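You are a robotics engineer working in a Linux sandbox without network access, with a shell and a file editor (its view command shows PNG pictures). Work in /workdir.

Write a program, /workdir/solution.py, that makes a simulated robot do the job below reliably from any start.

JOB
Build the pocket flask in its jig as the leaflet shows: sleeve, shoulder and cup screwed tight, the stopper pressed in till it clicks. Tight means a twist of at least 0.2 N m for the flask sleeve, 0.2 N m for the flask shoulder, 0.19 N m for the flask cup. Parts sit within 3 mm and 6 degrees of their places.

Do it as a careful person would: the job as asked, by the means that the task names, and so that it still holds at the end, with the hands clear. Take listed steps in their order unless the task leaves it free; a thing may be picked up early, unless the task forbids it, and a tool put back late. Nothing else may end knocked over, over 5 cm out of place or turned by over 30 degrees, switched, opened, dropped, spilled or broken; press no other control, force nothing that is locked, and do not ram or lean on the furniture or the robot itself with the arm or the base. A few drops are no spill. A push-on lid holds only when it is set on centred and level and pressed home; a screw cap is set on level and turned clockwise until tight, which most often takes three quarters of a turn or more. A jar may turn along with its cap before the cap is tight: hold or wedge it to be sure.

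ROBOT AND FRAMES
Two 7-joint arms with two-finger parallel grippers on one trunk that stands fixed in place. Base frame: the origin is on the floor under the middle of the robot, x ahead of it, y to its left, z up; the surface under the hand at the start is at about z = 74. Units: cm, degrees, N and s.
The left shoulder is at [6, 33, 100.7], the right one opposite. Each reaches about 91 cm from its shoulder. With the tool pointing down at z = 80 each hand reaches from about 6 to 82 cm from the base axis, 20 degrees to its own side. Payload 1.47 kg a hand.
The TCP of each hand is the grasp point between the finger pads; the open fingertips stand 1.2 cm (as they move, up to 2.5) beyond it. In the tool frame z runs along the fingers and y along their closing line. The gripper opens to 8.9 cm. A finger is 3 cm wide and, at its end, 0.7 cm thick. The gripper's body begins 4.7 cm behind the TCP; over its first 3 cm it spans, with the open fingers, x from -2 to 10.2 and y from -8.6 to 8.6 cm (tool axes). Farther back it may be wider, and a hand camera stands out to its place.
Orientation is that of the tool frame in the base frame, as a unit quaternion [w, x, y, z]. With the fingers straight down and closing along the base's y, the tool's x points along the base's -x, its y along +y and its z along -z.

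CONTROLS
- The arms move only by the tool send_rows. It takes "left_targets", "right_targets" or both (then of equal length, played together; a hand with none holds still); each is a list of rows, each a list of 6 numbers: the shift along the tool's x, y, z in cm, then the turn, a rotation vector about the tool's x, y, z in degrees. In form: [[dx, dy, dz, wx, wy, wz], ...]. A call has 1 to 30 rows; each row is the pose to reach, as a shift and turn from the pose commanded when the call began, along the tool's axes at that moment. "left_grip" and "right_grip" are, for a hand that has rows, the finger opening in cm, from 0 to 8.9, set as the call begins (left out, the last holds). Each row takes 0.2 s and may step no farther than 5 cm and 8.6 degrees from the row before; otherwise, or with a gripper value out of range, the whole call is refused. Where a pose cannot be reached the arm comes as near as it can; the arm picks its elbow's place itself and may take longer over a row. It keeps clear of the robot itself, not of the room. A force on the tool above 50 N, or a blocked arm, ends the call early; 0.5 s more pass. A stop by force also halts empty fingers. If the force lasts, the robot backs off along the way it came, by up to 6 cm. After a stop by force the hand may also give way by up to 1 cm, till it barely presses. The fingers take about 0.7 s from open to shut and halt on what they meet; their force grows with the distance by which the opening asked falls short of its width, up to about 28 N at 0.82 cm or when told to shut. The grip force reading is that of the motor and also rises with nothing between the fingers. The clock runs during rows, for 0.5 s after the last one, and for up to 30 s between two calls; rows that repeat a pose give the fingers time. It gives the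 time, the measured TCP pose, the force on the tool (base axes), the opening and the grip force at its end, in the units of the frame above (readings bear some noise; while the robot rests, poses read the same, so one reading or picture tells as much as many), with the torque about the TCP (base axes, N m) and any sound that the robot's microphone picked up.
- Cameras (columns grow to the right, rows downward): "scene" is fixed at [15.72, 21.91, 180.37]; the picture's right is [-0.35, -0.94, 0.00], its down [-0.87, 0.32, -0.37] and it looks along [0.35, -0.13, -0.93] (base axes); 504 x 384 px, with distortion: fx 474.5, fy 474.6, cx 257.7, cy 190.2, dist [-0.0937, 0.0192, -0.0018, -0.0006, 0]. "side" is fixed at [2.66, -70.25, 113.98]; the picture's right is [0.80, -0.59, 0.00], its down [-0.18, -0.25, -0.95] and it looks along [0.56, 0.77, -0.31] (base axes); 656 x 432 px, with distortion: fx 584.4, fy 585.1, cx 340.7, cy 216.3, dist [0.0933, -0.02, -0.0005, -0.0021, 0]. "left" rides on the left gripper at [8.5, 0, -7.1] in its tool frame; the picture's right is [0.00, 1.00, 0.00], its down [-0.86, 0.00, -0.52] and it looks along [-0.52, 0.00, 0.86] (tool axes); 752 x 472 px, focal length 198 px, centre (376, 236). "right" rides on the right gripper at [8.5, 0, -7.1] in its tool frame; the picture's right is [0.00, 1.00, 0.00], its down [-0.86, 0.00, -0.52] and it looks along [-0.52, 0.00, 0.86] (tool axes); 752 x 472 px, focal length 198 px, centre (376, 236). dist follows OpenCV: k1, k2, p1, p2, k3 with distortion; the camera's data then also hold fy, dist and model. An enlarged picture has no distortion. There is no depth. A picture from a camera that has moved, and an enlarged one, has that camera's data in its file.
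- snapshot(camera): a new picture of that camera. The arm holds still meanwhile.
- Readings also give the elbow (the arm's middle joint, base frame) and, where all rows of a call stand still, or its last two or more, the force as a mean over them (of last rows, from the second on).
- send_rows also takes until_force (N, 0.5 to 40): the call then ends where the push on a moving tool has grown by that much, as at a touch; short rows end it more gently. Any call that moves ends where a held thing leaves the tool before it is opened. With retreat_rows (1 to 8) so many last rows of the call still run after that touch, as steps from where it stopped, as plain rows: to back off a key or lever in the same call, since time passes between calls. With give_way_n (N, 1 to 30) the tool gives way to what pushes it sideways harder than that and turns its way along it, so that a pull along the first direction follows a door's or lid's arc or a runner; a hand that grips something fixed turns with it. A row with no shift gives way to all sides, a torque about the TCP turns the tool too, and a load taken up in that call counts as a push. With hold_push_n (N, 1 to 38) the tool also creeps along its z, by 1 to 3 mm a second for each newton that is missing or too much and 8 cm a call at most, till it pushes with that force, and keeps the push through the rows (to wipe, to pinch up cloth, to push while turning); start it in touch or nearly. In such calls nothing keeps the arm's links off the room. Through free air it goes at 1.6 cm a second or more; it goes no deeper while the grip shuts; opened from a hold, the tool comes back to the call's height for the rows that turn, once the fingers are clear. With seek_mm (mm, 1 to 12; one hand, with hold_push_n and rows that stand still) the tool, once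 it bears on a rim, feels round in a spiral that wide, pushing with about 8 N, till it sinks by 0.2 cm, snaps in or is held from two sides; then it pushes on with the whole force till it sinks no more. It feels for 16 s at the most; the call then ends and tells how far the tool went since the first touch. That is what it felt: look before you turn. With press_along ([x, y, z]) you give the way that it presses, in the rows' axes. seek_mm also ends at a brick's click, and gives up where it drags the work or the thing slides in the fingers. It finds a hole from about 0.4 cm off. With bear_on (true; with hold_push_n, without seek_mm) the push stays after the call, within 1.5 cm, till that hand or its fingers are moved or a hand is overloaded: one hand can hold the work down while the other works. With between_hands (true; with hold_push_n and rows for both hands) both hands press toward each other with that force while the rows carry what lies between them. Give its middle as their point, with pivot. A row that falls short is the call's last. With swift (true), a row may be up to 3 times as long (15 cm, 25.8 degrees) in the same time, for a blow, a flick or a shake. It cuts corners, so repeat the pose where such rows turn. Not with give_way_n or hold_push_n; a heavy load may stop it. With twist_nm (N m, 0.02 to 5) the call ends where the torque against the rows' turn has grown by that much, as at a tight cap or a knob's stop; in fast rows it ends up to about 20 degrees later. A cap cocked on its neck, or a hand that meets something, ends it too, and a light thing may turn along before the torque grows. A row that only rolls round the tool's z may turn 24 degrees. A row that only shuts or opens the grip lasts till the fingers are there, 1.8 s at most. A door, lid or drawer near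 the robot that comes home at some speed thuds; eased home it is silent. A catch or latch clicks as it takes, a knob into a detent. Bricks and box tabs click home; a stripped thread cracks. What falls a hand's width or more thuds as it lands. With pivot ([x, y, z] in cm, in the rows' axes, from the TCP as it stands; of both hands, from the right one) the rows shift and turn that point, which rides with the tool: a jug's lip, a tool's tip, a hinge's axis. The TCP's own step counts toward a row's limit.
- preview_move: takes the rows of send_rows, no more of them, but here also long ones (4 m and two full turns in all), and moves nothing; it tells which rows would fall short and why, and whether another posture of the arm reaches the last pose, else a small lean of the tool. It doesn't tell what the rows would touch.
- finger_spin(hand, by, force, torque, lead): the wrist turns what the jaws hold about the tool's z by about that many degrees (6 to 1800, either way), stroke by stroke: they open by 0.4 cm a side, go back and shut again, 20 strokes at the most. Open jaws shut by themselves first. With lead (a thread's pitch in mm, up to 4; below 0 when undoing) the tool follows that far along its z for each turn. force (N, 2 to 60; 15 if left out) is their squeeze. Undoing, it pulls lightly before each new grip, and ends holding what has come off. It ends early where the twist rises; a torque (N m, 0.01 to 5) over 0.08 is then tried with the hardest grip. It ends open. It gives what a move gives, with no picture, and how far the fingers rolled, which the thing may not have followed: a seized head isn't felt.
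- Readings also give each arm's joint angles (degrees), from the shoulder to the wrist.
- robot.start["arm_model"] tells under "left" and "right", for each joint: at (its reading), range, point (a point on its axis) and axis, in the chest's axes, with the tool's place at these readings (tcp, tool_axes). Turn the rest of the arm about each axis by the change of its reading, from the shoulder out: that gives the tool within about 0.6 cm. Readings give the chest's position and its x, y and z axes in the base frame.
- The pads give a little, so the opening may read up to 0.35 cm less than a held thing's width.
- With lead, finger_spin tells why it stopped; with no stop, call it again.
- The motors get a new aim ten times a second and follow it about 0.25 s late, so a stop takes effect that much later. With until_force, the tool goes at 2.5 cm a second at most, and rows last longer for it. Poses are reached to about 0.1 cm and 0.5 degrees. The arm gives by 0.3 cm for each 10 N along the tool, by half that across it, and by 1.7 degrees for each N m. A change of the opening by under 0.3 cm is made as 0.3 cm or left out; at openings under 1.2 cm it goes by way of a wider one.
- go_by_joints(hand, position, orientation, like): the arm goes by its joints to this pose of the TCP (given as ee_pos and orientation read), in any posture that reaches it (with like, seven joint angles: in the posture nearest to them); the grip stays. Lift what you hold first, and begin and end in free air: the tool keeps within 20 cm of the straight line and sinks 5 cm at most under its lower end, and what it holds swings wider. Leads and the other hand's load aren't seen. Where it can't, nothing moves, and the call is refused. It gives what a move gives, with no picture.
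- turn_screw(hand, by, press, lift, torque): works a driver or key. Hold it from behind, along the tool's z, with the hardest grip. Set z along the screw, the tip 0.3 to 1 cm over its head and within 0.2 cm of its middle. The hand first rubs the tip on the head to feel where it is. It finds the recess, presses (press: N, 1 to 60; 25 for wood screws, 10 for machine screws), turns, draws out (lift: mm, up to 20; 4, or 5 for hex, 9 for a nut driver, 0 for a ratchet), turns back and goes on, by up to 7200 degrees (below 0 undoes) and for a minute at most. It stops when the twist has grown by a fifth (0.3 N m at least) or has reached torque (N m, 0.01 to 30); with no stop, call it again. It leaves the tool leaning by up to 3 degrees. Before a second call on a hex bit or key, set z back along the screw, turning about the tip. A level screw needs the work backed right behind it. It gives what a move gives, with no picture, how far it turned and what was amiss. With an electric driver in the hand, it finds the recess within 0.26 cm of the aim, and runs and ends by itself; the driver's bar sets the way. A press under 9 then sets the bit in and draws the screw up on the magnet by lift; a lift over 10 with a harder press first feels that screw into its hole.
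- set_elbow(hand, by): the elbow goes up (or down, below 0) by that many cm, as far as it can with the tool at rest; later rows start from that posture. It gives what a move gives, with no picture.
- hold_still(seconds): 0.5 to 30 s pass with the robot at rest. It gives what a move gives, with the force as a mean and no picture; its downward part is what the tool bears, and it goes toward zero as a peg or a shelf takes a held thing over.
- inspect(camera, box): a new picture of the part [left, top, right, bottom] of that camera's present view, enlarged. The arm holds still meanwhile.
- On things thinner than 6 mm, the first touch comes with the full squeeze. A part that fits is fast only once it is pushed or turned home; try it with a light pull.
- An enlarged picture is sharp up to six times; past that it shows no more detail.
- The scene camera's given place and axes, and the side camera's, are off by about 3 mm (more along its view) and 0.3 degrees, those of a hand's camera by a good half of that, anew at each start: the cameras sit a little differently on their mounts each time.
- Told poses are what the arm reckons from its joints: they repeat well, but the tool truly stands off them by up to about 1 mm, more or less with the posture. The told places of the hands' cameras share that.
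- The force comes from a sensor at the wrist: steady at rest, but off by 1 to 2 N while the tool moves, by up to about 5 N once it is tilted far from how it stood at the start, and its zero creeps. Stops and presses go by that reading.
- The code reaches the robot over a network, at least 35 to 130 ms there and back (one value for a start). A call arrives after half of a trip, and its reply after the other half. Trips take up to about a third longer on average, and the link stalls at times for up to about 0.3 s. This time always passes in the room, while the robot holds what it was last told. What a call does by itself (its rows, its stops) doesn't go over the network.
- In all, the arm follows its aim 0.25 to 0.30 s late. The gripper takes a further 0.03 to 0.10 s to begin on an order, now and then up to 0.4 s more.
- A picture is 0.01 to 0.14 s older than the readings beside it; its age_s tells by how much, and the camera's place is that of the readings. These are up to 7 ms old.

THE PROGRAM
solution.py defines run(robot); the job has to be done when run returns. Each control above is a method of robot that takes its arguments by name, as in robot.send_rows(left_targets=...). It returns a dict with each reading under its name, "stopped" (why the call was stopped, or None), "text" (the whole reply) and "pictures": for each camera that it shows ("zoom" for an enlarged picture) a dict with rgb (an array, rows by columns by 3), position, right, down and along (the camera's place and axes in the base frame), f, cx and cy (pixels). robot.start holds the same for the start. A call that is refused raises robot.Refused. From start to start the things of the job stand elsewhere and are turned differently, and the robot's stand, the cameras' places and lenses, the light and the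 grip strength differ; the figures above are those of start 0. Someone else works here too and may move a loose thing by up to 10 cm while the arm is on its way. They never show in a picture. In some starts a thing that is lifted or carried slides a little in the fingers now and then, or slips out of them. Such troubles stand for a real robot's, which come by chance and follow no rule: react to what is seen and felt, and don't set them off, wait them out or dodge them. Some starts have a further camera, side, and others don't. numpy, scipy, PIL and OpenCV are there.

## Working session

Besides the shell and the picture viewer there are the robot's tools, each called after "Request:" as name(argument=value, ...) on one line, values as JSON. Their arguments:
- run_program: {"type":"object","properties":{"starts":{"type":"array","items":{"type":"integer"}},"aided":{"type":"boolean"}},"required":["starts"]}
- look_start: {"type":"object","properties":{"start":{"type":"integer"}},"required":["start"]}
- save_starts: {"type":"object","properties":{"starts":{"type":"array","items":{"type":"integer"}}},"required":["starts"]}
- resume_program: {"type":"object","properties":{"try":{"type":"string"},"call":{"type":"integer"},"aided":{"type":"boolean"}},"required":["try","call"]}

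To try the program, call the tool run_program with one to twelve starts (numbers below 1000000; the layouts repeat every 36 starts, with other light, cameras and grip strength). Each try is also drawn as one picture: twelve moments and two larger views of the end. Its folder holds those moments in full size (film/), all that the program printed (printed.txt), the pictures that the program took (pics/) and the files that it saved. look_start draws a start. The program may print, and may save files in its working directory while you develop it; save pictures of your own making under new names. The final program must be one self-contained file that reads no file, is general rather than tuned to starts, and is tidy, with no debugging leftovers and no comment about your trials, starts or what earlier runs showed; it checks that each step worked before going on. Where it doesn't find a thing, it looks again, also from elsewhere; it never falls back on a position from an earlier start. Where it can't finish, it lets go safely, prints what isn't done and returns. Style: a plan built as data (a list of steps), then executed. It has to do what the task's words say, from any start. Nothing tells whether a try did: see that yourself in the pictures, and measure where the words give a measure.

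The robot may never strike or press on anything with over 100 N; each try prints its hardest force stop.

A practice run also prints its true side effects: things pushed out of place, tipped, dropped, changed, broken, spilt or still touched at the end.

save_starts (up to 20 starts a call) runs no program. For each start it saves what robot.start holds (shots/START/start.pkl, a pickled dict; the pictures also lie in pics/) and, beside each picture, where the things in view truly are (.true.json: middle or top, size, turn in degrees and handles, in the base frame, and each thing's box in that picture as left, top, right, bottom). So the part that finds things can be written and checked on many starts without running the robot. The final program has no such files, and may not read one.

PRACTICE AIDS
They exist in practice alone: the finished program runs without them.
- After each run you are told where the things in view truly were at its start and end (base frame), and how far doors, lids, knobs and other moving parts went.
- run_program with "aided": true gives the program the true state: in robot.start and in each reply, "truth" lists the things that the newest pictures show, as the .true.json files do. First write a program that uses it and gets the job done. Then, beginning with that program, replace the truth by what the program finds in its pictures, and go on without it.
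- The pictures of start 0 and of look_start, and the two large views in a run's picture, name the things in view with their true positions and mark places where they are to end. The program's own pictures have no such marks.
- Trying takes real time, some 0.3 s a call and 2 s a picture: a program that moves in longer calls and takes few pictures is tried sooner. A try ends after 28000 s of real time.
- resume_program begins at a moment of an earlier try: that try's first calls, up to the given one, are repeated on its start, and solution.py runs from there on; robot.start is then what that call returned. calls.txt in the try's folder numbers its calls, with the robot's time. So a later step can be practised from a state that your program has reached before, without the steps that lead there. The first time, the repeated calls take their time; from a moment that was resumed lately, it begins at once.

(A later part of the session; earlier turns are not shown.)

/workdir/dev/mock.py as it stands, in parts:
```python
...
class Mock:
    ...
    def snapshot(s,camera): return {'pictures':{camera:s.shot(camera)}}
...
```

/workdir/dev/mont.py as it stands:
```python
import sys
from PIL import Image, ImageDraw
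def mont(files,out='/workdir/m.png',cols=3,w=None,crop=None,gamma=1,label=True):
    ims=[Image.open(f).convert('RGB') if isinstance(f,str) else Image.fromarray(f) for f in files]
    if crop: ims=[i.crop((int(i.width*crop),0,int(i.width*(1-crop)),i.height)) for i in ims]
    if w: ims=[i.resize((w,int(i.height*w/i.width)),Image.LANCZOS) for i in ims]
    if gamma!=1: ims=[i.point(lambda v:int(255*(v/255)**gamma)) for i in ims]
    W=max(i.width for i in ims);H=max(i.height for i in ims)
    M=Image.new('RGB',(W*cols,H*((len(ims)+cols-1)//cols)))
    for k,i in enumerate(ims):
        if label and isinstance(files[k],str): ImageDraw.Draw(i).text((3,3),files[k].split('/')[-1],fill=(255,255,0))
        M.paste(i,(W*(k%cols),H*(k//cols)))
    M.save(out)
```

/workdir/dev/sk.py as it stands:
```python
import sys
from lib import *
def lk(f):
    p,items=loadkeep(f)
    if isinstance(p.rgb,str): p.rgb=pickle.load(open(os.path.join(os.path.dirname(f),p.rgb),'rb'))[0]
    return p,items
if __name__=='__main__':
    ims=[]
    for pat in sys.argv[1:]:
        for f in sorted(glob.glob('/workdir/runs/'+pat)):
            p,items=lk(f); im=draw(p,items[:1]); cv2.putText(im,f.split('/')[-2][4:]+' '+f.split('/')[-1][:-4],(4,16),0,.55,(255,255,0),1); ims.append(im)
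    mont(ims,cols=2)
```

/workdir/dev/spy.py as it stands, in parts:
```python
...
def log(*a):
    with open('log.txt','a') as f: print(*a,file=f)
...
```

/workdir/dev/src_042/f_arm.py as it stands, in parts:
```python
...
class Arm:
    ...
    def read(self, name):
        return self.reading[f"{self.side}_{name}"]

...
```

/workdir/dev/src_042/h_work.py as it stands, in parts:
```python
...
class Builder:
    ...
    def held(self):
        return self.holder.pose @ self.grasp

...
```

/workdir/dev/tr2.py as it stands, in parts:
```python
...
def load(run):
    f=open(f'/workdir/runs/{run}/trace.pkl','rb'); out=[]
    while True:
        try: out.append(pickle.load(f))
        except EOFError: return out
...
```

```bash
cd /workdir && grep -n "foot spring\|spring" runs/043_start325/log.txt | head -5; awk 'NR>=18 && NR<=62' runs/043_start325/log.txt | cut -c1-210; ls runs/043_start325/*.png | head; cat dev/sk2.py dev/tr2.py | cut -c1-200
```

```text
22: [75 189s] way foot spring right [  1.826   0.    130.    130.   ] [66.522  3.975 76.8  ]
23:    fit k010_078_foot_spring_sight_loose moved [-0.002 -0.014  0.   ] tilt 0.0 yaw 0.0 match 0.76
24: [78 196s] loose foot spring [ 56.198 -28.214  74.8  ] [0. 0. 1.] 0.76
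26:    fit k011_085_foot_spring_sight_held moved [-0.114  0.127 -0.329] tilt 0.0 yaw -0.2 match 0.65
27:    fit k012_085_foot_spring_sight_held moved [-0.296  0.327 -0.476] tilt 2.7 yaw 0.2 match 0.87
 [71 186s] seek [-0.05  -0.138  1.181] [-0.61 -0.61  5.87] stopped in row 5 (right hand): it sank and bears again, or is held from two sides; the commanded pose is now the measured one
    fit k009_074_flask_foot_sight_on_jig moved [-0.011  0.067 -0.077] tilt 0.4 yaw -0.0 match 0.96
 [74 189s] check [-0.065 -0.093 -0.077] 0.4 -0.0 0.96
 [75 189s] TRUTH after flask foot [66.5, 3.9, 76.8] -30.0 tilt 0 [75.2, 78.4]
 [75 189s] way foot spring right [  1.826   0.    130.    130.   ] [66.522  3.975 76.8  ]
    fit k010_078_foot_spring_sight_loose moved [-0.002 -0.014  0.   ] tilt 0.0 yaw 0.0 match 0.76
 [78 196s] loose foot spring [ 56.198 -28.214  74.8  ] [0. 0. 1.] 0.76
 [81 201s] grip 1.99 23.2 [-0.02 -0.24  0.27]
    fit k011_085_foot_spring_sight_held moved [-0.114  0.127 -0.329] tilt 0.0 yaw -0.2 match 0.65
    fit k012_085_foot_spring_sight_held moved [-0.296  0.327 -0.476] tilt 2.7 yaw 0.2 match 0.87
    fit k013_086_flask_foot_sight_mark moved [ 0.004 -0.007  0.   ] tilt 0.0 yaw 0.0 match 0.93
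 [88 212s] put [-0.013 -0.095  3.506] [-0.21 -0.17 -0.37]
    fit k014_091_foot_spring_sight_on_jig moved [-0.014  0.064 -0.108] tilt 3.5 yaw -0.0 match 0.52
 [91 215s] check [ 0.424 -0.288 -0.341] 22.2 -0.1 0.64
    fit k015_096_foot_spring_sight_on_jig moved [-0.005 -0.193 -0.426] tilt 2.6 yaw -0.0 match 0.60
 [96 239s] check [-0.006 -0.379 -0.577] 2.6 -0.0 0.6
    fit k016_098_foot_spring_sight_on_jig moved [ 0.069  0.101 -0.228] tilt 1.4 yaw -0.0 match 0.51
 [98 247s] check [ 0.301 -0.108 -0.229] 1.4 -0.0 0.51
 [99 247s] TRUTH after foot spring [67.4, 3.1, 78.0] -165.0 tilt 71 [76.5, 79.6]
 [99 247s] TROUBLE foot spring it does not show on the jig
    fit k017_102_foot_spring_sight_on_jig moved [-0.126 -0.002 -0.004] tilt 5.8 yaw -0.0 match 0.56
 [102 258s] check [0.104 0.25  0.592] 5.8 -0.0 0.56
    fit k018_104_foot_spring_sight_on_jig moved [ 0.055  0.157 -0.227] tilt 2.1 yaw -0.0 match 0.46
 [104 266s] check [ 0.756 -1.371  1.179] 17.5 0.0 0.65
SURVEY [66.522  3.975] wall 53.8 rack -48.8 leaflet 17.1 foot spring [ 49.6 -25.6  75. ] [ 45.4 -28.2  75. ] [82.  -4.2 75. ] [ 50.4 -29.6  75. ] [85.2 22.2 75. ]
    ring[51.6 42.8 74.6] seal[64.8 -3.4 74.4] beake[ 48.2 -28.   75.3] sleev[53.4  5.2 76.9][1.  0.1 0. ] liner[61.2 24.2 80.2] cushi[51.8 20.2 75.1] stopp[77.6 12.8 75.3] cup[ 65.  -11.8  76. ] ring[ 72.6 -19.
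    fit k019_139_glass_liner_sight_loose moved [0.024 0.018 0.   ] tilt 0.0 yaw 0.0 match 0.63
 [139 346s] loose glass liner [61.124 24.118 80.25 ] [0. 0. 1.] 0.63
 [144 366s] loose foot spring [ 49.6 -27.4  74.8] [0. 0. 1.] 0.0
 [148 377s] loose foot spring [ 49.35 -27.    74.98] [0.588 0.809 0.   ] 0.57
 [148 377s] way inner beaker right [ 0.76  0.   60.   60.  ] [ 60.522 -30.025  74.   ]
    fit k020_152_inner_beaker_sight_loose moved [-0.015  0.018  0.   ] tilt 0.0 yaw 0.0 match 0.89
 [152 391s] loose inner beaker [ 47.985 -28.082  75.3  ] [0. 0. 1.] 0.89
 [155 396s] grip 4.51 26.3 [-0.16 -0.01  0.15]
    fit k021_159_inner_beaker_sight_held moved [-0.029  0.03  -0.068] tilt 0.0 yaw -0.5 match 0.99
 [163 409s] way foot spring right [  5.681  89.     54.    306.062] [48.713 -2.288 74.399]
 [166 414s] loose foot spring [ 47.55 -24.65  74.98] [-0.966  0.259  0.   ] 0.28
 [166 414s] TROUBLE foot spring the foot spring does not show where it was looked for
SURVEY [66.522  3.975] wall 53.8 rack -48.8 leaflet 17.1 foot spring [ 59.  -27.8  75. ] [82.  -4.2 75. ] [84.2 14.8 75. ] [86.4 30.4 75. ] [85.4 23.4 75. ]
    ring[51.6 42.8 74.6] beake[ 60.6 -30.   75.3] seal[64.8 -3.4 74.4] sleev[53.4  5.2 76.9][1.  0.1 0. ] liner[61.2 24.2 80.2] cushi[51.6 20.  75.1] cup[ 65.  -11.8  76. ] stopp[77.6 12.8 75.3] ring[ 72.6 -19.
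    fit k022_204_glass_liner_sight_loose moved [-0.056 -0.046  0.   ] tilt 0.0 yaw 0.0 match 0.66
 [204 501s] loose glass liner [61.144 24.154 80.25 ] [0. 0. 1.] 0.66
 [209 521s] loose foot spring [ 59.15 -29.4   74.98] [-0.866  0.5    0.   ] 0.46
 [212 531s] loose foot spring [ 60.85 -28.4   74.98] [0.407 0.914 0.   ] 0.27
 [214 537s] loose foot spring [83.65 -1.95 74.98] [-0.988  0.156  0.   ] 0.4
runs/043_start325/film.png
runs/043_start325/side_075_foot_after.png
runs/043_start325/side_099_spring_after.png
from sk import *
ims=[]
for pat in sys.argv[1:]:
    for f in sorted(glob.glob('/workdir/runs/'+pat)):
        p,items=lk(f); a=draw(p,items[:1]); b=draw(p,[]); a[:,376:]=b[:,376:]; im=np.ascontiguousarray(a[:,126:626]); cv2.putText(im,f.split('/')[-2][9:]+' '+f.split('/')[-1][:-4],(4,16),0,.5,(255,255
mont(ims,cols=3)
import sys,pickle,numpy as np
np.set_printoptions(precision=2,suppress=True,linewidth=220)
def load(run):
    f=open(f'/workdir/runs/{run}/trace.pkl','rb'); out=[]
    while True:
        try: out.append(pickle.load(f))
        except EOFError: return out
if __name__=='__main__':
  T=load(sys.argv[1])
  for n,name,k,d in T[int(sys.argv[2]):int(sys.argv[3])+1]:
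    side=k.get('hand') or ('left' if 'left_targets' in k else 'right' if 'right_targets' in k else None)
    if not side or side+'_ee_pos' not in d: print(n,name); continue
    o={a:b for a,b in k.items() if 'targets' not in a and a not in('hand','position','orientation','like','press_along')}
    print(n,name[:9],side[0],'%.0fs'%d['time_s'],len(k.get(side+'_targets',[])),o,np.array(d[side+'_ee_pos']),'F',np.array(d[side+'_force']),'T',np.array(d[side+'_torque']),'w',d[side+'_gripper_width'
```

```bash
cd /workdir/dev && python3 tr2.py 043_start325 79 91 | cut -c1-230; python3 sk2.py '043_start325/k01[1-8]*'
```

```text
79 send_rows r 197s 3 {} [ 56.14 -28.2   78.61] F [ 0.  -0.1 -0.2] T [0.03 0.   0.  ] w 3.57 g 0.1  
80 send_rows r 199s 5 {'until_force': 4} [ 56.27 -28.27  77.53] F [ 0.  -0.1 -0.1] T [0.02 0.   0.01] w 3.57 g 0.0  
81 send_rows r 201s 4 {'right_grip': 1.06} [ 56.28 -28.27  77.56] F [ 0.  -0.3  0.6] T [ 0.06 -0.02  0.  ] w 1.99 g 23.2  
82 send_rows r 202s 5 {} [ 56.2  -28.22  80.53] F [-0.3  0.  -0.3] T [ 0.01 -0.06  0.  ] w 1.99 g 23.6  
83 send_rows r 206s 15 {} [62.98  8.25 84.87] F [-0.2 -0.3 -0.1] T [ 0.04 -0.03  0.01] w 1.99 g 23.6  
84 send_rows r 207s 3 {'until_force': 5} [63.    8.25 83.56] F [-0.2 -0.2 -0.3] T [ 0.04 -0.04  0.01] w 1.99 g 23.3  
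85 inspect
86 inspect
87 send_rows r 210s 8 {} [67.39  2.9  83.57] F [-0.3 -0.1 -0.1] T [ 0.01 -0.05  0.  ] w 1.99 g 23.0  
88 send_rows r 212s 10 {'until_force': 3} [67.29  2.95 82.14] F [-0.4 -0.1 -0.4] T [ 0.02 -0.05 -0.01] w 1.99 g 22.9  
89 send_rows r 214s 4 {'right_grip': 3.16} [67.28  2.95 82.14] F [-0.3 -0.1 -0.2] T [ 0.02 -0.04  0.  ] w 3.11 g 0.2  
90 send_rows r 215s 3 {} [67.23  2.91 83.6 ] F [-0.2 -0.1 -0.5] T [ 0.02 -0.03  0.  ] w 3.11 g 0.0  
91 inspect
```

View /workdir/m.png

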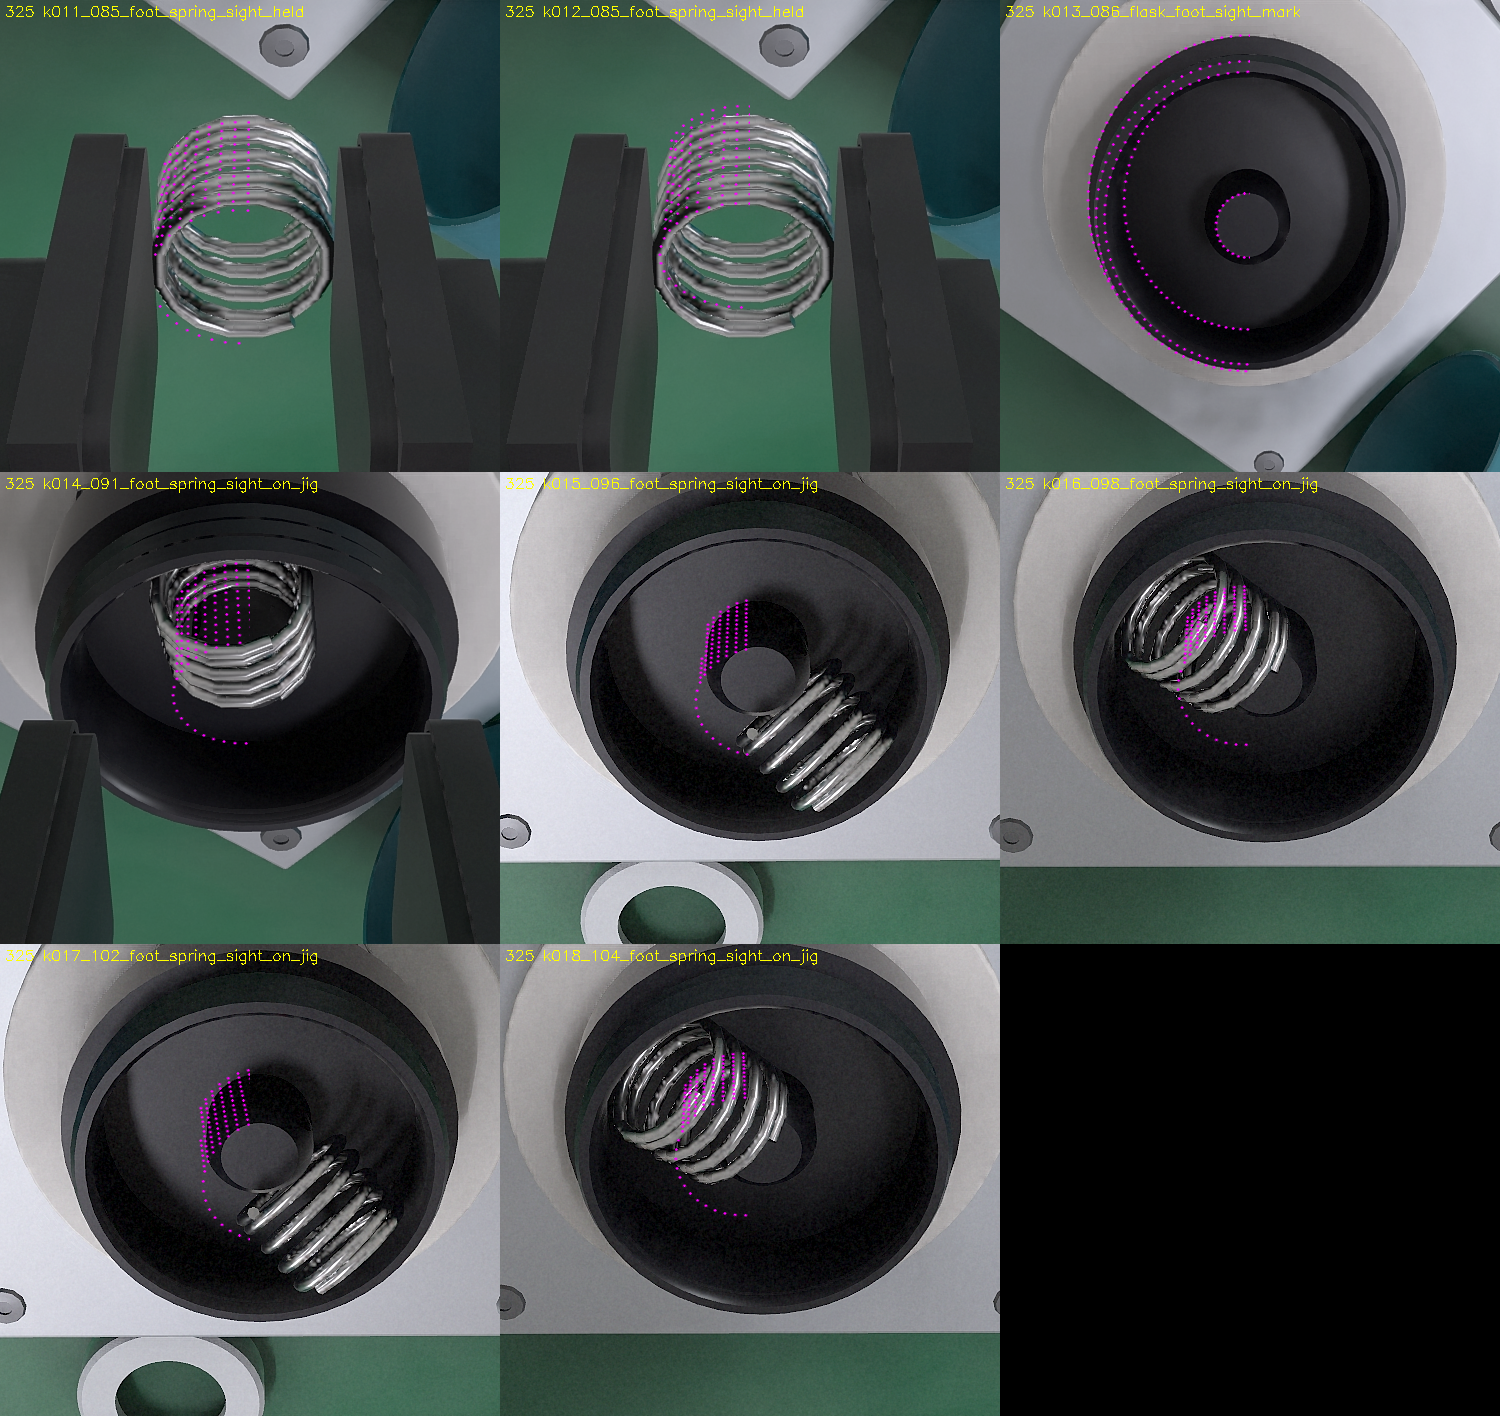

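```bash
cd /workdir/dev && cat sk.py | cut -c1-220; cat > h1.py <<'E'
# held fits: where the part was thought to be in the tool frame, first and second fit
from sk import *
import re,collections
np.set_printoptions(precision=2,suppress=True,linewidth=200)
rows=[]
for d in sorted(glob.glob('/workdir/runs/0[2-4]*')):
    try: L=open(d+'/log.txt').read()
    except: continue
    F=re.findall(r'fit (k\d+_(\d+)_(\w+?)_sight_held) moved \[([^\]]*)\] tilt (\S+) yaw \S+ match (\S+)',L)
    by=collections.OrderedDict()
    for f in F: by.setdefault((f[1],f[2]),[]).append(f)
    for (n,name),fs in by.items():
        out=[]
        for f in fs:
            try: _,pic,N=pickle.load(open(d+'/'+f[0]+'.pkl','rb'))
            except Exception as e: continue
            tp,tR=pic['tool']; p=(N[0][1]-tp)@tR; mv=np.array(f[3].split(),float)@tR
            out.append((p,mv,float(f[5]),N[0][2][:,2]@tR))
        if out: rows.append((d[-12:],n,name,out))
pickle.dump(rows,open('/tmp/held.pkl','wb'))
print(len(rows),collections.Counter(r[2] for r in rows))
for d,n,name,o in rows:
    if len(o)==2 and o[1][2]>max(.5,o[0][2]+.15):
        nominal=o[0][0]-o[0][1]
        print(d,n,name,'first %.2f'%o[0][2],o[0][1],'second %.2f'%o[1][2],o[1][0]-nominal,'axis',o[0][3],o[1][3])
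E
python3 h1.py | cut -c1-190 | tail -70
```

```text
import sys
from lib import *
def lk(f):
    p,items=loadkeep(f)
    if isinstance(p.rgb,str): p.rgb=pickle.load(open(os.path.join(os.path.dirname(f),p.rgb),'rb'))[0]
    return p,items
if __name__=='__main__':
    ims=[]
    for pat in sys.argv[1:]:
        for f in sorted(glob.glob('/workdir/runs/'+pat)):
            p,items=lk(f); im=draw(p,items[:1]); cv2.putText(im,f.split('/')[-2][4:]+' '+f.split('/')[-1][:-4],(4,16),0,.55,(255,255,0),1); ims.append(im)
    mont(ims,cols=2)
849 Counter({'flask_sleeve': 135, 'neck_seal': 131, 'spacer_ring': 71, 'flask_foot': 66, 'foot_spring': 66, 'glass_liner': 66, 'liner_cushion': 58, 'flask_shoulder': 53, 'inner_beaker': 51, 
023_start109 173 flask_sleeve first 0.55 [ 0.04  0.04 -0.01] second 0.74 [0.04 0.04 0.4 ] axis [ 0.14  0.   -0.99] [ 0.13  0.   -0.99]
023_start119 120 flask_foot first 0.43 [-0.04  0.01  0.11] second 0.86 [-0.04 -0.02  0.24] axis [ 0.01 -0.   -1.  ] [ 0.01 -0.   -1.  ]
023_start119 250 glass_liner first 0.43 [ 0.02 -0.01 -0.02] second 0.65 [ 0.06 -0.01  0.68] axis [-0.  0. -1.] [-0.01  0.   -1.  ]
023_start120 234 carrying_ring first 0.25 [-0.01 -0.01 -0.01] second 0.72 [ 0.04  0.03 -0.03] axis [-0.01  0.   -1.  ] [-0.36  0.01 -0.93]
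s/025_start0 700 neck_seal first 0.42 [ 0.17  0.01 -0.19] second 0.89 [0.06 0.05 0.23] axis [0.26 0.   0.96] [0.26 0.   0.97]
s/025_start0 717 neck_seal first 0.42 [-0.    0.05 -0.04] second 0.88 [0.07 0.05 0.23] axis [0.26 0.   0.96] [0.25 0.   0.97]
026_start145 382 flask_shoulder first 0.31 [0.03 0.   0.12] second 0.90 [-0.06 -0.01  0.36] axis [ 0.37  0.   -0.93] [ 0.38  0.   -0.93]
026_start156 225 carrying_ring first 0.21 [-0.03  0.    0.05] second 0.85 [-0.03  0.    0.04] axis [-0. -0. -1.] [-0.37 -0.   -0.93]
026_start158 171 flask_sleeve first 0.28 [ 0.11  0.01 -0.1 ] second 0.81 [-0.47  0.02 -1.08] axis [ 0.9  -0.   -0.43] [ 0.95 -0.   -0.33]
026_start162 155 flask_sleeve first 0.34 [ 0.14  0.02 -0.1 ] second 0.55 [-0.41  0.01 -0.96] axis [ 0.91 -0.   -0.42] [ 0.95 -0.   -0.33]
s/028_start0 314 neck_seal first 0.62 [ 0.15  0.06 -0.06] second 0.96 [-0.15  0.06  0.44] axis [ 0.25 -0.    0.97] [ 0.25 -0.    0.97]
s/028_start0 348 neck_seal first 0.44 [ 0.08  0.04 -0.15] second 0.90 [-0.1   0.06  0.38] axis [ 0.26 -0.    0.97] [ 0.25 -0.    0.97]
s/028_start0 409 neck_seal first 0.57 [ 0.19  0.05 -0.14] second 0.92 [-0.1   0.06  0.34] axis [ 0.26 -0.    0.97] [ 0.25 -0.    0.97]
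s/028_start0 460 neck_seal first 0.61 [ 0.18  0.05 -0.13] second 0.93 [-0.11  0.06  0.36] axis [ 0.25 -0.    0.97] [ 0.25 -0.    0.97]
s/028_start0 572 neck_seal first 0.69 [ 0.13  0.06 -0.08] second 0.85 [-0.04  0.06  0.24] axis [0.26 0.   0.97] [0.27 0.   0.96]
s/028_start0 637 flask_shoulder first 0.60 [-0.09  0.01  0.1 ] second 0.87 [-0.21  0.05  0.24] axis [-0.71  0.    0.71] [-0.71  0.    0.71]
029_start190 473 flask_cup first 0.62 [-0.01  0.   -0.12] second 0.93 [ 0.06  0.02 -0.21] axis [ 1.    0.01 -0.02] [1.   0.01 0.01]
029_start200 394 flask_sleeve first 0.40 [ 0.08 -0.    0.  ] second 0.78 [0.11 0.   0.66] axis [ 0.  0. -1.] [-0.01  0.   -1.  ]
029_start200 514 flask_shoulder first 0.47 [-0.03  0.01  0.08] second 0.80 [0.02 0.05 0.1 ] axis [0.42 0.   0.91] [0.39 0.   0.92]
029_start207 167 flask_sleeve first 0.34 [ 0.1   0.01 -0.03] second 0.57 [-0.44  0.   -1.07] axis [ 0.91 -0.   -0.42] [ 0.95 -0.   -0.32]
029_start207 253 neck_seal first 0.09 [ 0.07 -0.05  0.05] second 0.66 [ 0.95  0.03 -0.34] axis [ 0.49  0.   -0.87] [ 0.38  0.   -0.93]
030_start217 226 neck_seal first 0.41 [-0.01  0.03 -0.01] second 0.91 [0.17 0.02 0.11] axis [-0.26  0.   -0.97] [-0.3   0.   -0.95]
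030_start218 180 flask_sleeve first 0.43 [0.06 0.03 0.02] second 0.87 [-0.41  0.03 -0.84] axis [ 0.91 -0.   -0.42] [ 0.94 -0.   -0.34]
030_start224 160 flask_sleeve first 0.29 [ 0.1   0.03 -0.07] second 0.82 [-0.45 -0.01 -1.11] axis [ 0.91  0.   -0.42] [ 0.95  0.   -0.31]
030_start230 215 flask_sleeve first 0.34 [ 0.08 -0.01 -0.05] second 0.68 [-0.43 -0.   -1.  ] axis [ 0.91  0.01 -0.42] [ 0.95  0.01 -0.32]
030_start231 251 neck_seal first 0.27 [-0.16 -0.04 -0.01] second 0.56 [ 0.16  0.01 -0.02] axis [ 0.14  0.   -0.99] [-0.21 -0.   -0.98]
030_start234 157 liner_cushion first 0.32 [-0.06 -0.01  0.02] second 0.93 [-0.36 -0.02 -0.22] axis [ 0.37  0.   -0.93] [ 0.4   0.   -0.92]
030_start234 217 flask_sleeve first 0.39 [ 0.11 -0.   -0.02] second 0.73 [-0.41 -0.01 -1.01] axis [ 0.9   0.01 -0.43] [ 0.95  0.01 -0.32]
030_start241 155 liner_cushion first 0.44 [-0.12 -0.05  0.17] second 0.98 [0.14 0.01 0.02] axis [ 0.  0. -1.] [ 0.01  0.   -1.  ]
030_start243 097 liner_cushion first 0.43 [-0.08 -0.07  0.08] second 0.97 [0.08 0.03 0.11] axis [-0.  0. -1.] [-0.  0. -1.]
030_start243 161 flask_sleeve first 0.35 [ 0.01 -0.02 -0.01] second 0.82 [-1.24 -0.01 -2.29] axis [ 0.81 -0.   -0.58] [ 0.94 -0.   -0.35]
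030_start249 104 flask_foot first 0.39 [-0.01 -0.03  0.06] second 0.87 [ 0.11 -0.    0.07] axis [-0. -0. -1.] [-0. -0. -1.]
030_start249 256 flask_sleeve first 0.40 [ 0.04  0.02 -0.07] second 0.71 [-0.02 -0.01 -0.07] axis [ 1.    0.   -0.09] [ 1.   0.  -0.1]
032_start257 169 flask_sleeve first 0.28 [ 0.02 -0.    0.04] second 0.67 [-1.44  0.02 -2.84] axis [ 0.82  0.   -0.58] [ 0.96  0.   -0.3 ]
032_start259 104 liner_cushion first 0.41 [-0.   -0.08  0.02] second 0.98 [0.13 0.01 0.06] axis [ 0.  0. -1.] [ 0.01  0.   -1.  ]
032_start263 160 flask_sleeve first 0.40 [ 0.11 -0.03 -0.04] second 0.89 [-1.47 -0.04 -3.13] axis [ 0.82 -0.   -0.57] [ 0.97 -0.   -0.26]
032_start263 266 carrying_ring first 0.22 [-0.02  0.01  0.08] second 0.80 [ 0.04  0.02 -0.  ] axis [-0. -0. -1.] [-0.35  0.   -0.94]
032_start265 154 flask_sleeve first 0.40 [-0.15  0.04  0.03] second 0.80 [ 0.71 -0.01  0.56] axis [ 0.71  0.   -0.71] [ 0.65  0.   -0.76]
032_start265 168 flask_sleeve first 0.52 [ 0.04 -0.02 -0.01] second 0.80 [ 0.04 -0.01  0.4 ] axis [ 0. -0. -1.] [-0. -0. -1.]
032_start269 152 flask_sleeve first 0.31 [-0.03  0.07  0.01] second 0.75 [-0.49 -0.02 -1.34] axis [ 0.9  -0.   -0.43] [ 0.96 -0.   -0.29]
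032_start276 064 flask_foot first 0.40 [-0.05  0.01  0.06] second 0.85 [-0.13 -0.    0.12] axis [-0.14  0.   -0.99] [-0.04  0.   -1.  ]
040_start257 168 flask_sleeve first 0.29 [0.03 0.04 0.  ] second 0.83 [-1.42  0.02 -2.77] axis [ 0.82 -0.   -0.57] [ 0.95 -0.   -0.3 ]
040_start288 168 flask_sleeve first 0.33 [ 0.06 -0.01 -0.01] second 0.78 [-1.36 -0.   -2.68] axis [ 0.82  0.   -0.57] [ 0.95  0.   -0.31]
040_start320 155 flask_sleeve first 0.61 [-0.07 -0.01 -0.03] second 0.79 [ 0.19 -0.02 -0.19] axis [ 1.   -0.    0.08] [ 0.99 -0.    0.11]
040_start322 207 flask_sleeve first 0.28 [0.05 0.   0.07] second 0.53 [ 0.06 -0.03  0.56] axis [-0.01  0.01 -1.  ] [-0.01  0.01 -1.  ]
043_start325 085 foot_spring first 0.65 [-0.17  0.01  0.33] second 0.87 [-0.47  0.02  1.26] axis [-0. -0. -1.] [-0.16 -0.   -0.99]
```

```bash
cd /workdir/dev && python3 - <<'P'
import pickle,numpy as np
np.set_printoptions(precision=2,suppress=True,linewidth=200)
rows=pickle.load(open('/tmp/held.pkl','rb'))
for d,n,name,o in rows:
    if name=='foot_spring': print(d[-12:],n,'nom',o[0][0]-o[0][1],'mv',o[0][1],'%.2f'%o[0][2],'tilt %.0f'%np.degrees(np.arccos(-o[0][3][2])),*([o[1][0]-(o[0][0]-o[0][1]),'%.2f'%o[1][2]] if len(o)>1 else []))
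P
cat lib.py | cut -c1-200; grep -h "TRUTH after foot spring" -B3 ../runs/0[34]*/log.txt | grep check | awk '{print $4,$5,$6,$7,$8,$9,$10}' | tail -40 | tr '\n' '|'
```

```text
023_start109 079 nom [0.08 0.01 3.51] mv [ 0.01  0.02 -0.02] 0.83 tilt 0
023_start110 154 nom [-0.55 -0.    3.84] mv [ 0.    0.01 -0.  ] 0.89 tilt 22
023_start119 214 nom [0.02 0.01 3.53] mv [ 0.03  0.02 -0.04] 0.72 tilt 1
023_start120 083 nom [-0.01  0.    3.51] mv [ 0.04 -0.01 -0.01] 0.89 tilt 0
023_start131 082 nom [0.05 0.01 3.56] mv [-0.   -0.02  0.  ] 0.73 tilt 0
023_start137 131 nom [-0.3   0.    3.79] mv [-0.01  0.01 -0.01] 0.84 tilt 15
023_start138 084 nom [-0.08  0.    3.57] mv [-0.01 -0.03  0.02] 0.89 tilt 0
023_start141 118 nom [0.03 0.   3.59] mv [ 0.02 -0.   -0.01] 0.86 tilt 0
026_start145 140 nom [ 0.02 -0.    3.55] mv [0.   0.02 0.02] 0.85 tilt 0
026_start150 078 nom [0.1  0.   3.57] mv [ 0.01 -0.    0.01] 0.86 tilt 0
026_start152 080 nom [-0.16  0.    3.65] mv [-0.04  0.02  0.04] 0.90 tilt 8
026_start156 081 nom [0.03 0.01 3.53] mv [-0.01 -0.01  0.04] 0.88 tilt 0
026_start158 081 nom [0.01 0.   3.46] mv [-0.01 -0.    0.06] 0.87 tilt 0
026_start162 080 nom [-0.54  0.    3.84] mv [0.01 0.01 0.  ] 0.91 tilt 22
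026_start163 080 nom [-0.13  0.    3.74] mv [ 0.03  0.01 -0.02] 0.87 tilt 8
026_start166 080 nom [-0.1   0.    3.69] mv [-0.02  0.01  0.03] 0.82 tilt 8
026_start167 083 nom [-0.    0.    3.53] mv [-0.01  0.01 -0.02] 0.94 tilt 0
029_start180 080 nom [ 0.04 -0.01  3.54] mv [-0.    0.    0.01] 0.90 tilt 1
029_start190 083 nom [ 0.05 -0.    3.52] mv [-0.03 -0.01  0.07] 0.79 tilt 0
029_start190 140 nom [ 0.07 -0.01  3.63] mv [0.02 0.   0.  ] 0.85 tilt 0
029_start196 085 nom [-0.08  0.    3.71] mv [0.   0.   0.01] 0.93 tilt 8
029_start200 141 nom [-0.18  0.    3.73] mv [-0.02  0.01  0.07] 0.79 tilt 8
029_start207 083 nom [-0.01 -0.    3.55] mv [-0.03 -0.03  0.05] 0.86 tilt 0
030_start217 079 nom [0.02 0.   3.57] mv [ 0.03 -0.01  0.  ] 0.89 tilt 1
030_start218 083 nom [-1.05 -0.    2.97] mv [ 0.02 -0.01  0.01] 0.80 tilt 22
030_start218 096 nom [-0.01 -0.    3.5 ] mv [ 0.03  0.02 -0.01] 0.90 tilt 0
030_start224 081 nom [-0.5  -0.01  3.63] mv [ 0.01 -0.02  0.02] 0.90 tilt 8
030_start230 084 nom [0.02 0.   3.56] mv [-0.16  0.01  0.19] 0.89 tilt 0
030_start231 082 nom [0.02 0.01 3.64] mv [-0.01  0.    0.  ] 0.86 tilt 0
030_start234 083 nom [-1.01  0.01  2.96] mv [ 0.02 -0.01  0.01] 0.84 tilt 22
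030_start234 097 nom [-0.   -0.01  3.51] mv [0.   0.   0.01] 0.76 tilt 0
030_start239 132 nom [-0.02  0.    3.56] mv [ 0.06  0.02 -0.03] 0.84 tilt 0
030_start241 084 nom [-1.44  0.    2.78] mv [0.04 0.   0.03] 0.80 tilt 30
030_start241 099 nom [-0.01 -0.01  3.53] mv [-0.03  0.    0.1 ] 0.88 tilt 1
030_start243 081 nom [-0.04  0.01  3.54] mv [0.03 0.01 0.01] 0.90 tilt 0
030_start244 082 nom [-0.06  0.01  3.53] mv [-0.03  0.01  0.1 ] 0.86 tilt 0
030_start245 088 nom [-0.67 -0.    3.09] mv [ 0.02 -0.01 -0.01] 0.83 tilt 14
030_start245 101 nom [-0.05 -0.01  3.57] mv [ 0.04  0.02 -0.  ] 0.87 tilt 0
030_start249 119 nom [-0.01 -0.01  3.56] mv [0.01 0.02 0.04] 0.89 tilt 0
032_start255 080 nom [0.07 0.   3.5 ] mv [ 0.02 -0.02 -0.  ] 0.80 tilt 0
032_start257 086 nom [0.03 0.01 3.57] mv [-0.09  0.01  0.1 ] 0.92 tilt 1
032_start259 087 nom [-0.02 -0.    3.55] mv [ 0.04  0.   -0.01] 0.84 tilt 0
032_start261 078 nom [-0.04 -0.01  3.59] mv [ 0.02  0.03 -0.01] 0.84 tilt 0
032_start263 087 nom [ 0.02 -0.01  3.51] mv [ 0.05 -0.   -0.06] 0.92 tilt 1
032_start265 084 nom [-0.   -0.    3.52] mv [-0.02  0.02  0.02] 0.88 tilt 0
032_start269 084 nom [0.4  0.01 3.63] mv [ 0.   -0.    0.01] 0.79 tilt 8
032_start273 085 nom [-0.05  0.    3.5 ] mv [ 0.03  0.01 -0.  ] 0.90 tilt 0
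032_start276 083 nom [-0.04  0.    3.58] mv [ 0.01  0.   -0.04] 0.88 tilt 0
032_start278 083 nom [ 0.01 -0.    3.54] mv [ 0.07  0.03 -0.03] 0.82 tilt 0
032_start282 085 nom [ 0.03 -0.01  3.52] mv [ 0.01 -0.03  0.01] 0.73 tilt 0
032_start283 083 nom [ 0.49 -0.01  3.61] mv [-0.04  0.    0.03] 0.81 tilt 8
040_start257 085 nom [-0.03  0.01  3.53] mv [-0.11  0.    0.12] 0.89 tilt 0
040_start261 081 nom [ 0.05 -0.01  3.59] mv [ 0.01  0.03 -0.01] 0.82 tilt 0
040_start276 084 nom [-0.01  0.01  3.48] mv [-0.   -0.02  0.01] 0.86 tilt 1
040_start278 082 nom [ 0.03 -0.    3.56] mv [0.01 0.02 0.04] 0.83 tilt 0
040_start282 088 nom [ 0.02 -0.    3.51] mv [-0.2  -0.02  0.21] 0.91 tilt 0
040_start283 083 nom [ 0.44 -0.01  3.65] mv [-0.01 -0.01 -0.  ] 0.86 tilt 8
040_start288 080 nom [-0.03 -0.    3.51] mv [0.02 0.01 0.01] 0.83 tilt 0
040_start292 121 nom [0.03 0.   3.49] mv [ 0.01  0.03 -0.  ] 0.95 tilt 0
040_start306 084 nom [-0.99 -0.    3.05] mv [ 0.07 -0.   -0.07] 0.90 tilt 22
040_start306 097 nom [-0.03 -0.01  3.56] mv [-0.01  0.01  0.01] 0.89 tilt 0
040_start320 085 nom [-0.48  0.01  3.72] mv [ 0.04  0.01 -0.02] 0.83 tilt 8
040_start322 122 nom [-0.   -0.    3.55] mv [ 0.  0. -0.] 0.81 tilt 0
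040_start323 084 nom [ 0.04 -0.01  3.6 ] mv [-0.   -0.01  0.  ] 0.94 tilt 0
043_start325 085 nom [-0.08  0.01  3.53] mv [-0.17  0.01  0.33] 0.65 tilt 0 [-0.47  0.02  1.26] 0.87
043_start330 077 nom [-0.07  0.    3.59] mv [-0.01  0.02 -0.01] 0.82 tilt 0
import sys,pickle,json,glob,os,time
for _f in sorted(glob.glob('/workdir/src/[a-y]_*.py')): exec(compile(open(_f).read(),_f,'exec'),globals())
from mont import mont
np.set_printoptions(precision=3,suppress=True,linewidth=200)
def draw(pic,items,gamma=0.75,k=1):
    im=(255*(pic.rgb/255.)**gamma).astype(np.uint8)
    if k!=1: im=cv2.resize(im,None,fx=k,fy=k,interpolation=cv2.INTER_CUBIC)
    for shape,pose in items:
        pts,_=pic.outline(shape,pose)
        for u in pic.project(pose(pts)): cv2.circle(im,tuple(np.round(((u+.5)*k-.5)*16).astype(int)),12,(255,0,255),-1,cv2.LINE_AA,4)
    return im
def loadpkl(f,opening=8.9):
    z=pickle.load(open(f,'rb')); A=np.array([z['right'],z['down'],z['along']])
    return Picture(z,z['position']-A.T@CAMERA_AXES@CAMERA_AT,opening)
def truth(s):
    T={}
    for f in sorted(glob.glob(f'/workdir/shots/{s}/pics/*.true.json')):
        for t in json.load(open(f))['things']: T[t['name']]=t
    T['glass liner']=T['slim glass liner']
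    return T
def loadkeep(f):
    rgb,d,items=pickle.load(open(f,'rb'))
    p=Picture.__new__(Picture); p.__dict__.update(d); p.rgb=rgb; p.tool=Pose(*d['tool']); p._slopes={}
    N={v.name:v for v in globals().values() if isinstance(v,Shape)}
    return p,[(N[n],Pose(a,b)) for n,a,b in items]
[-0.112 0.021 -0.089] 1.8 0.0 0.92 |[-0.075 0.03 0.034] 1.6 -0.0 0.82 |[0.207 0.232 0.345] 2.3 -0.0 0.89 |[-0.192 -0.128 0.33 ] 0.7 -0.0 0.84|[ 0.078 0.042 -0.017] 2.1 0.0 0.88|[-0.059 0.02 -0.022] 1.8 -0.0 0.98 |[0.198 0.118 0.275] 0.6 0.0 0.91 |[-0.045 -0.012 -0.024] 1.8 0.0 0.92 |[ 0.127 0.02 -0.001] 1.5 0.0 0.89|[0.072 0.036 0.015] 1.9 0.0 0.82 |[-0.044 0.015 -0.002] 2.3 0.0 0.85 |[0.38 0.087 0.456] 5.5 -0.2 0.85 |[-0.083 -0.043 -0.007] 2.0 0.0 0.85 |[-0.19 -0.084 0.171] 0.2 0.0 0.86 |[-0.013 -0.039 -0.048] 1.5 0.0 0.89 |[ 0.033 -0.053 0.026] 2.0 0.0 0.82|[ 0.092 -0.041 0.002] 2.0 0.0 0.84|[ 0.011 -0.007 -0.134] 1.6 0.0 0.85|[-0.082 -0.061 -0.11 ] 1.2 -0.0 0.84|[-0.026 -0.012 -0.08 ] 1.8 -0.0 0.98|[ 0.051 -0.052 0.021] 3.1 0.0 0.86|[ 0.256 -0.132 0.384] 1.2 0.0 0.84|[-0.006 0.106 -0.078] 2.4 -0.0 0.9 |[ 0.164 -0.052 0.354] 0.2 -0.0 0.87|[-0.006 -0.379 -0.577] 2.6 -0.0 0.6 |[ 0.301 -0.108 -0.229] 1.4 -0.0 0.51|[-0.01 -0.026 -0.109] 1.6 -0.0 0.8 |
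```

```bash
cd /workdir && python3 - <<'P'
import re,glob,json,numpy as np
L=[l.split() for l in open('runs/042_start325/calls.txt')]
pics={}
for f in sorted(glob.glob('runs/042_start325/pics/*.json')):
    pics[int(f.split('/')[-1][:3])]=f
print(len(pics), list(pics.items())[60:63])
print(json.load(open(list(pics.values())[70])))
prev=0; out=[]
for l in L:
    n,t,name=int(l[0]),float(l[1]),l[3]
    if n>=190: out.append('%d:%s%.1f'%(n,{'send_rows':'','inspect':'I','snapshot':'S','go_by_joints':'J','finger_spin':'F'}[name],t-prev))
    prev=t
print(' '.join(out))
P
```

```text
126 [(268, 'runs/042_start325/pics/268_right.json'), (270, 'runs/042_start325/pics/270_right.json'), (272, 'runs/042_start325/pics/272_right.json')]
{'position': [66.69, -1.59, 110.81], 'right': [-1.0, 0.0044, 0.0024], 'down': [0.0049, 0.9823, 0.1871], 'along': [-0.0015, 0.1871, -0.9823], 'f': 835.5, 'cx': 380.2, 'cy': 130.6, 'age_s': 0.023}
190:2.4 191:7.0 192:I0.1 193:1.4 194:4.0 195:1.6 196:1.6 197:1.4 198:J1.7 199:5.6 200:6.4 201:2.8 202:I0.0 203:8.1 204:I0.0 205:8.2 206:1.8 207:S0.1 208:2.0 209:S0.0 210:2.1 211:S0.0 212:2.6 213:S0.0 214:1.8 215:S0.1 216:2.0 217:S0.1 218:6.6 219:7.1 220:J1.4 221:1.6 222:1.9 223:S0.0 224:2.1 225:S0.0 226:2.1 227:S0.1 228:2.4 229:S0.1 230:1.8 231:S0.1 232:2.0 233:S0.1 234:10.1 235:7.1 236:I0.0 237:6.5 238:3.6 239:I0.1 240:4.7 241:1.6 242:1.6 243:1.6 244:2.9 245:1.2 246:I0.1 247:I0.2 248:2.1 249:1.6 250:1.2 251:1.2 252:1.6 253:1.6 254:1.6 255:I0.1 256:11.0 257:1.4 258:6.8 259:I0.0 260:1.3 261:3.1 262:2.3 263:1.3 264:J2.3 265:3.8 266:6.3 267:1.8 268:I0.0 269:15.5 270:I0.1 271:15.8 272:2.2 273:1.2 274:S0.1 275:2.0 276:S0.1 277:2.0 278:S0.0 279:2.6 280:S0.1 281:1.8 282:S0.1 283:2.0 284:S0.1 285:6.7 286:J2.2 287:6.6 288:1.6 289:1.8 290:S0.0 291:2.1 292:S0.1 293:2.0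 294:S0.0 295:2.7 296:S0.0 297:1.9 298:S0.0 299:2.0 300:S0.1 301:14.4 302:4.0 303:6.7 304:I0.1 305:15.0 306:18.5 307:14.9 308:I0.1 309:8.4 310:2.8 311:1.8 312:1.6 313:2.0 314:3.7 315:6.3 316:1.7 317:I0.1 318:14.6 319:I0.1 320:15.6 321:2.0 322:S0.1 323:2.0 324:S0.0 325:2.1 326:S0.2 327:2.7 328:S0.0 329:1.9 330:S0.0 331:2.1 332:S0.0 333:6.7 334:7.0 335:1.8 336:1.8 337:S0.1 338:J1.3 339:2.0 340:S0.1 341:2.0 342:S0.3 343:2.6 344:S0.1 345:1.8 346:S0.0 347:2.1 348:S0.0 349:13.8 350:1.2 351:6.7 352:1.3 353:8.5 354:I0.0 355:12.8 356:2.8 357:3.8 358:I0.0 359:6.4 360:2.6 361:1.6 362:1.6 363:3.3 364:1.9 365:I0.0 366:1.3 367:4.1 368:1.6 369:2.0 370:3.6 371:I0.1 372:13.4 373:2.8 374:2.0 375:I0.1 376:6.1 377:3.4 378:1.8 379:1.6 380:3.6 381:I0.1 382:1.6 383:3.9 384:1.6 385:1.6 386:6.9 387:2.8 388:I0.1 389:6.7 390:2.7 391:I0.1 392:6.0 393:2.8 394:1.6 395:1.6 396:3.2 397:I0.1 398:I0.1 399:2.1 400:2.7 401:F47.5 402:1.4 403:1.8 404:I0.0 405:4.2 406:3.0 407:9.8 408:I0.1 409:1.3 410:1.6 411:1.8 412:1.6 413:2.8 414:I0.1 415:I0.3 416:2.1 417:4.1 418:1.6 419:1.4 420:I0.0 421:7.8 422:3.4 423:10.0 424:I0.1 425:1.2 426:1.8 427:1.6 428:1.6 429:3.3 430:I0.1 431:I0.1 432:2.1 433:3.0 434:2.6 435:J0.8 436:1.6 437:1.6 438:I0.1 439:4.1 440:2.1 441:9.7 442:I0.1 443:1.2 444:2.0 445:1.6 446:1.6 447:3.4 448:I0.1 449:I0.1 450:2.1 451:4.0 452:1.6 453:1.6 454:I0.1 455:3.0 456:8.2 457:I0.1 458:1.2 459:2.8 460:1.6 461:1.6 462:2.7 463:I0.0 464:I0.1 465:2.1 466:4.9 467:1.7 468:1.7 469:3.5 470:3.6 471:2.4 472:2.8 473:F47.6 474:1.4 475:1.8 476:I0.0 477:3.8
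```

```bash
cd /workdir && cat > solution.py <<'E'
def run(robot):
    print(robot.start["text"][:900])
    for t in robot.snapshot(camera="right").get("truth") or []:
        if "shoulder" in t["name"]: print(t)
E
```

```text
(no output)
```

Request:
resume_program(try="042_start325", call=262, aided=true)

```text
start 325: the program ran to its end; ended at 689 s after 1 calls; force stops 1, the hardest at 50 N; side effects: flask shoulder is still touched; picture: runs/044_start325/film.png
truly, at the start (base frame, cm): flask foot middle [49.6, -11.4, 75.6], turned -8.0 degrees; foot spring middle [56.1, -28.3, 74.8], turned 163.0 degrees; liner cushion middle [51.7, 20.1, 75.1], turned -35.0 degrees; slim glass liner middle [61.1, 24.2, 80.2], turned -171.0 degrees; spacer ring middle [51.7, 42.7, 74.6], turned 50.0 degrees; neck seal middle [64.7, -3.4, 74.4], turned 57.0 degrees; carrying ring middle [72.5, -20.6, 76.3], turned -90.0 degrees; inner beaker middle [48.1, -28.0, 75.3], turned -140.0 degrees; flask sleeve middle [53.5, 5.2, 76.9], turned -175.0 degrees; flask shoulder middle [75.2, -1.2, 76.0], turned 68.0 degrees; flask stopper middle [77.6, 12.7, 75.3], turned 115.0 degrees; flask cup middle [64.9, -11.9, 76.0], turned 9.0 degrees
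truly, at the end (base frame, cm): flask foot middle [66.5, 4.0, 76.8], turned -31.0 degrees; foot spring middle [66.5, 4.0, 77.6], turned 168.0 degrees; liner cushion middle [66.5, 4.0, 79.1], turned -38.0 degrees; slim glass liner middle [66.6, 4.1, 85.1], turned -172.0 degrees; spacer ring middle [66.5, 4.0, 89.3], turned 51.0 degrees; neck seal middle [66.5, 4.1, 91.2], turned 43.0 degrees; carrying ring middle [72.5, -20.6, 76.3], turned -90.0 degrees; inner beaker middle [48.1, -28.0, 75.3], turned -140.0 degrees; flask sleeve middle [66.5, 4.0, 84.1], turned -131.0 degrees; flask shoulder middle [75.5, -1.1, 76.0], turned 68.0 degrees; flask stopper middle [77.6, 12.7, 75.3], turned 115.0 degrees; flask cup middle [64.9, -11.9, 76.0], turned 9.0 degrees; leaflet middle [94.8, 12.8, 87.3], turned -98.0 degrees; sealed retail pack middle [105.5, -26.0, 84.5], turned -88.0 degrees; sealed retail pack middle [106.3, -33.6, 84.5], turned -93.0 degrees
time_s: 688.5
left_ee_pos: [45.94, 37.03, 102.99]
left_orientation: [-0.002, -0.707, 0.707, -0.001]
left_force: [0.0, -0.3, 0.4]
left_mean force: [-0.04, -0.28, 0.27]
left_torque: [0.05, -0.01, -0.02]
left_gripper_width: 8.89
left_grip_force: 0.1
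left_joint angles: [-4.1, -14.8, -1.6, 121.9, -0.1, 73.0, -95.7]
left_elbow: [3.61, 33.0, 130.4]
right_ee_pos: [75.13, -1.78, 77.9]
right_orientation: [-0.109, 0.803, 0.563, 0.161]
right_force: [0.2, 0.9, 6.7]
right_mean force: [-0.32, 0.3, 5.57]
right_torque: [0.0, -0.14, -0.01]
right_gripper_width: 5.53
right_grip_force: 15.7
right_joint angles: [-6.2, 79.1, 61.9, 53.3, -51.0, 55.8, -34.5]
right_elbow: [35.59, -31.51, 103.81]
right joints allow a turn about the tool's z of: [230.0, -140.0]
chest position: [-0.02, 0.01, 100.68]
chest axes: [[1.0, 0.0, 0.0002], [0.0, 1.0, 0.0], [-0.0002, 0.0, 1.0]]
stops so far: 1, the hardest at 50 N
{'name': 'flask shoulder', 'centre': [75.5, -1.1, 76.0], 'size': [5.8, 5.8, 4.0], 'yaw': 68.0, 'tilt': 0, 'foot_top_z': [74.0, 78.0]}
```

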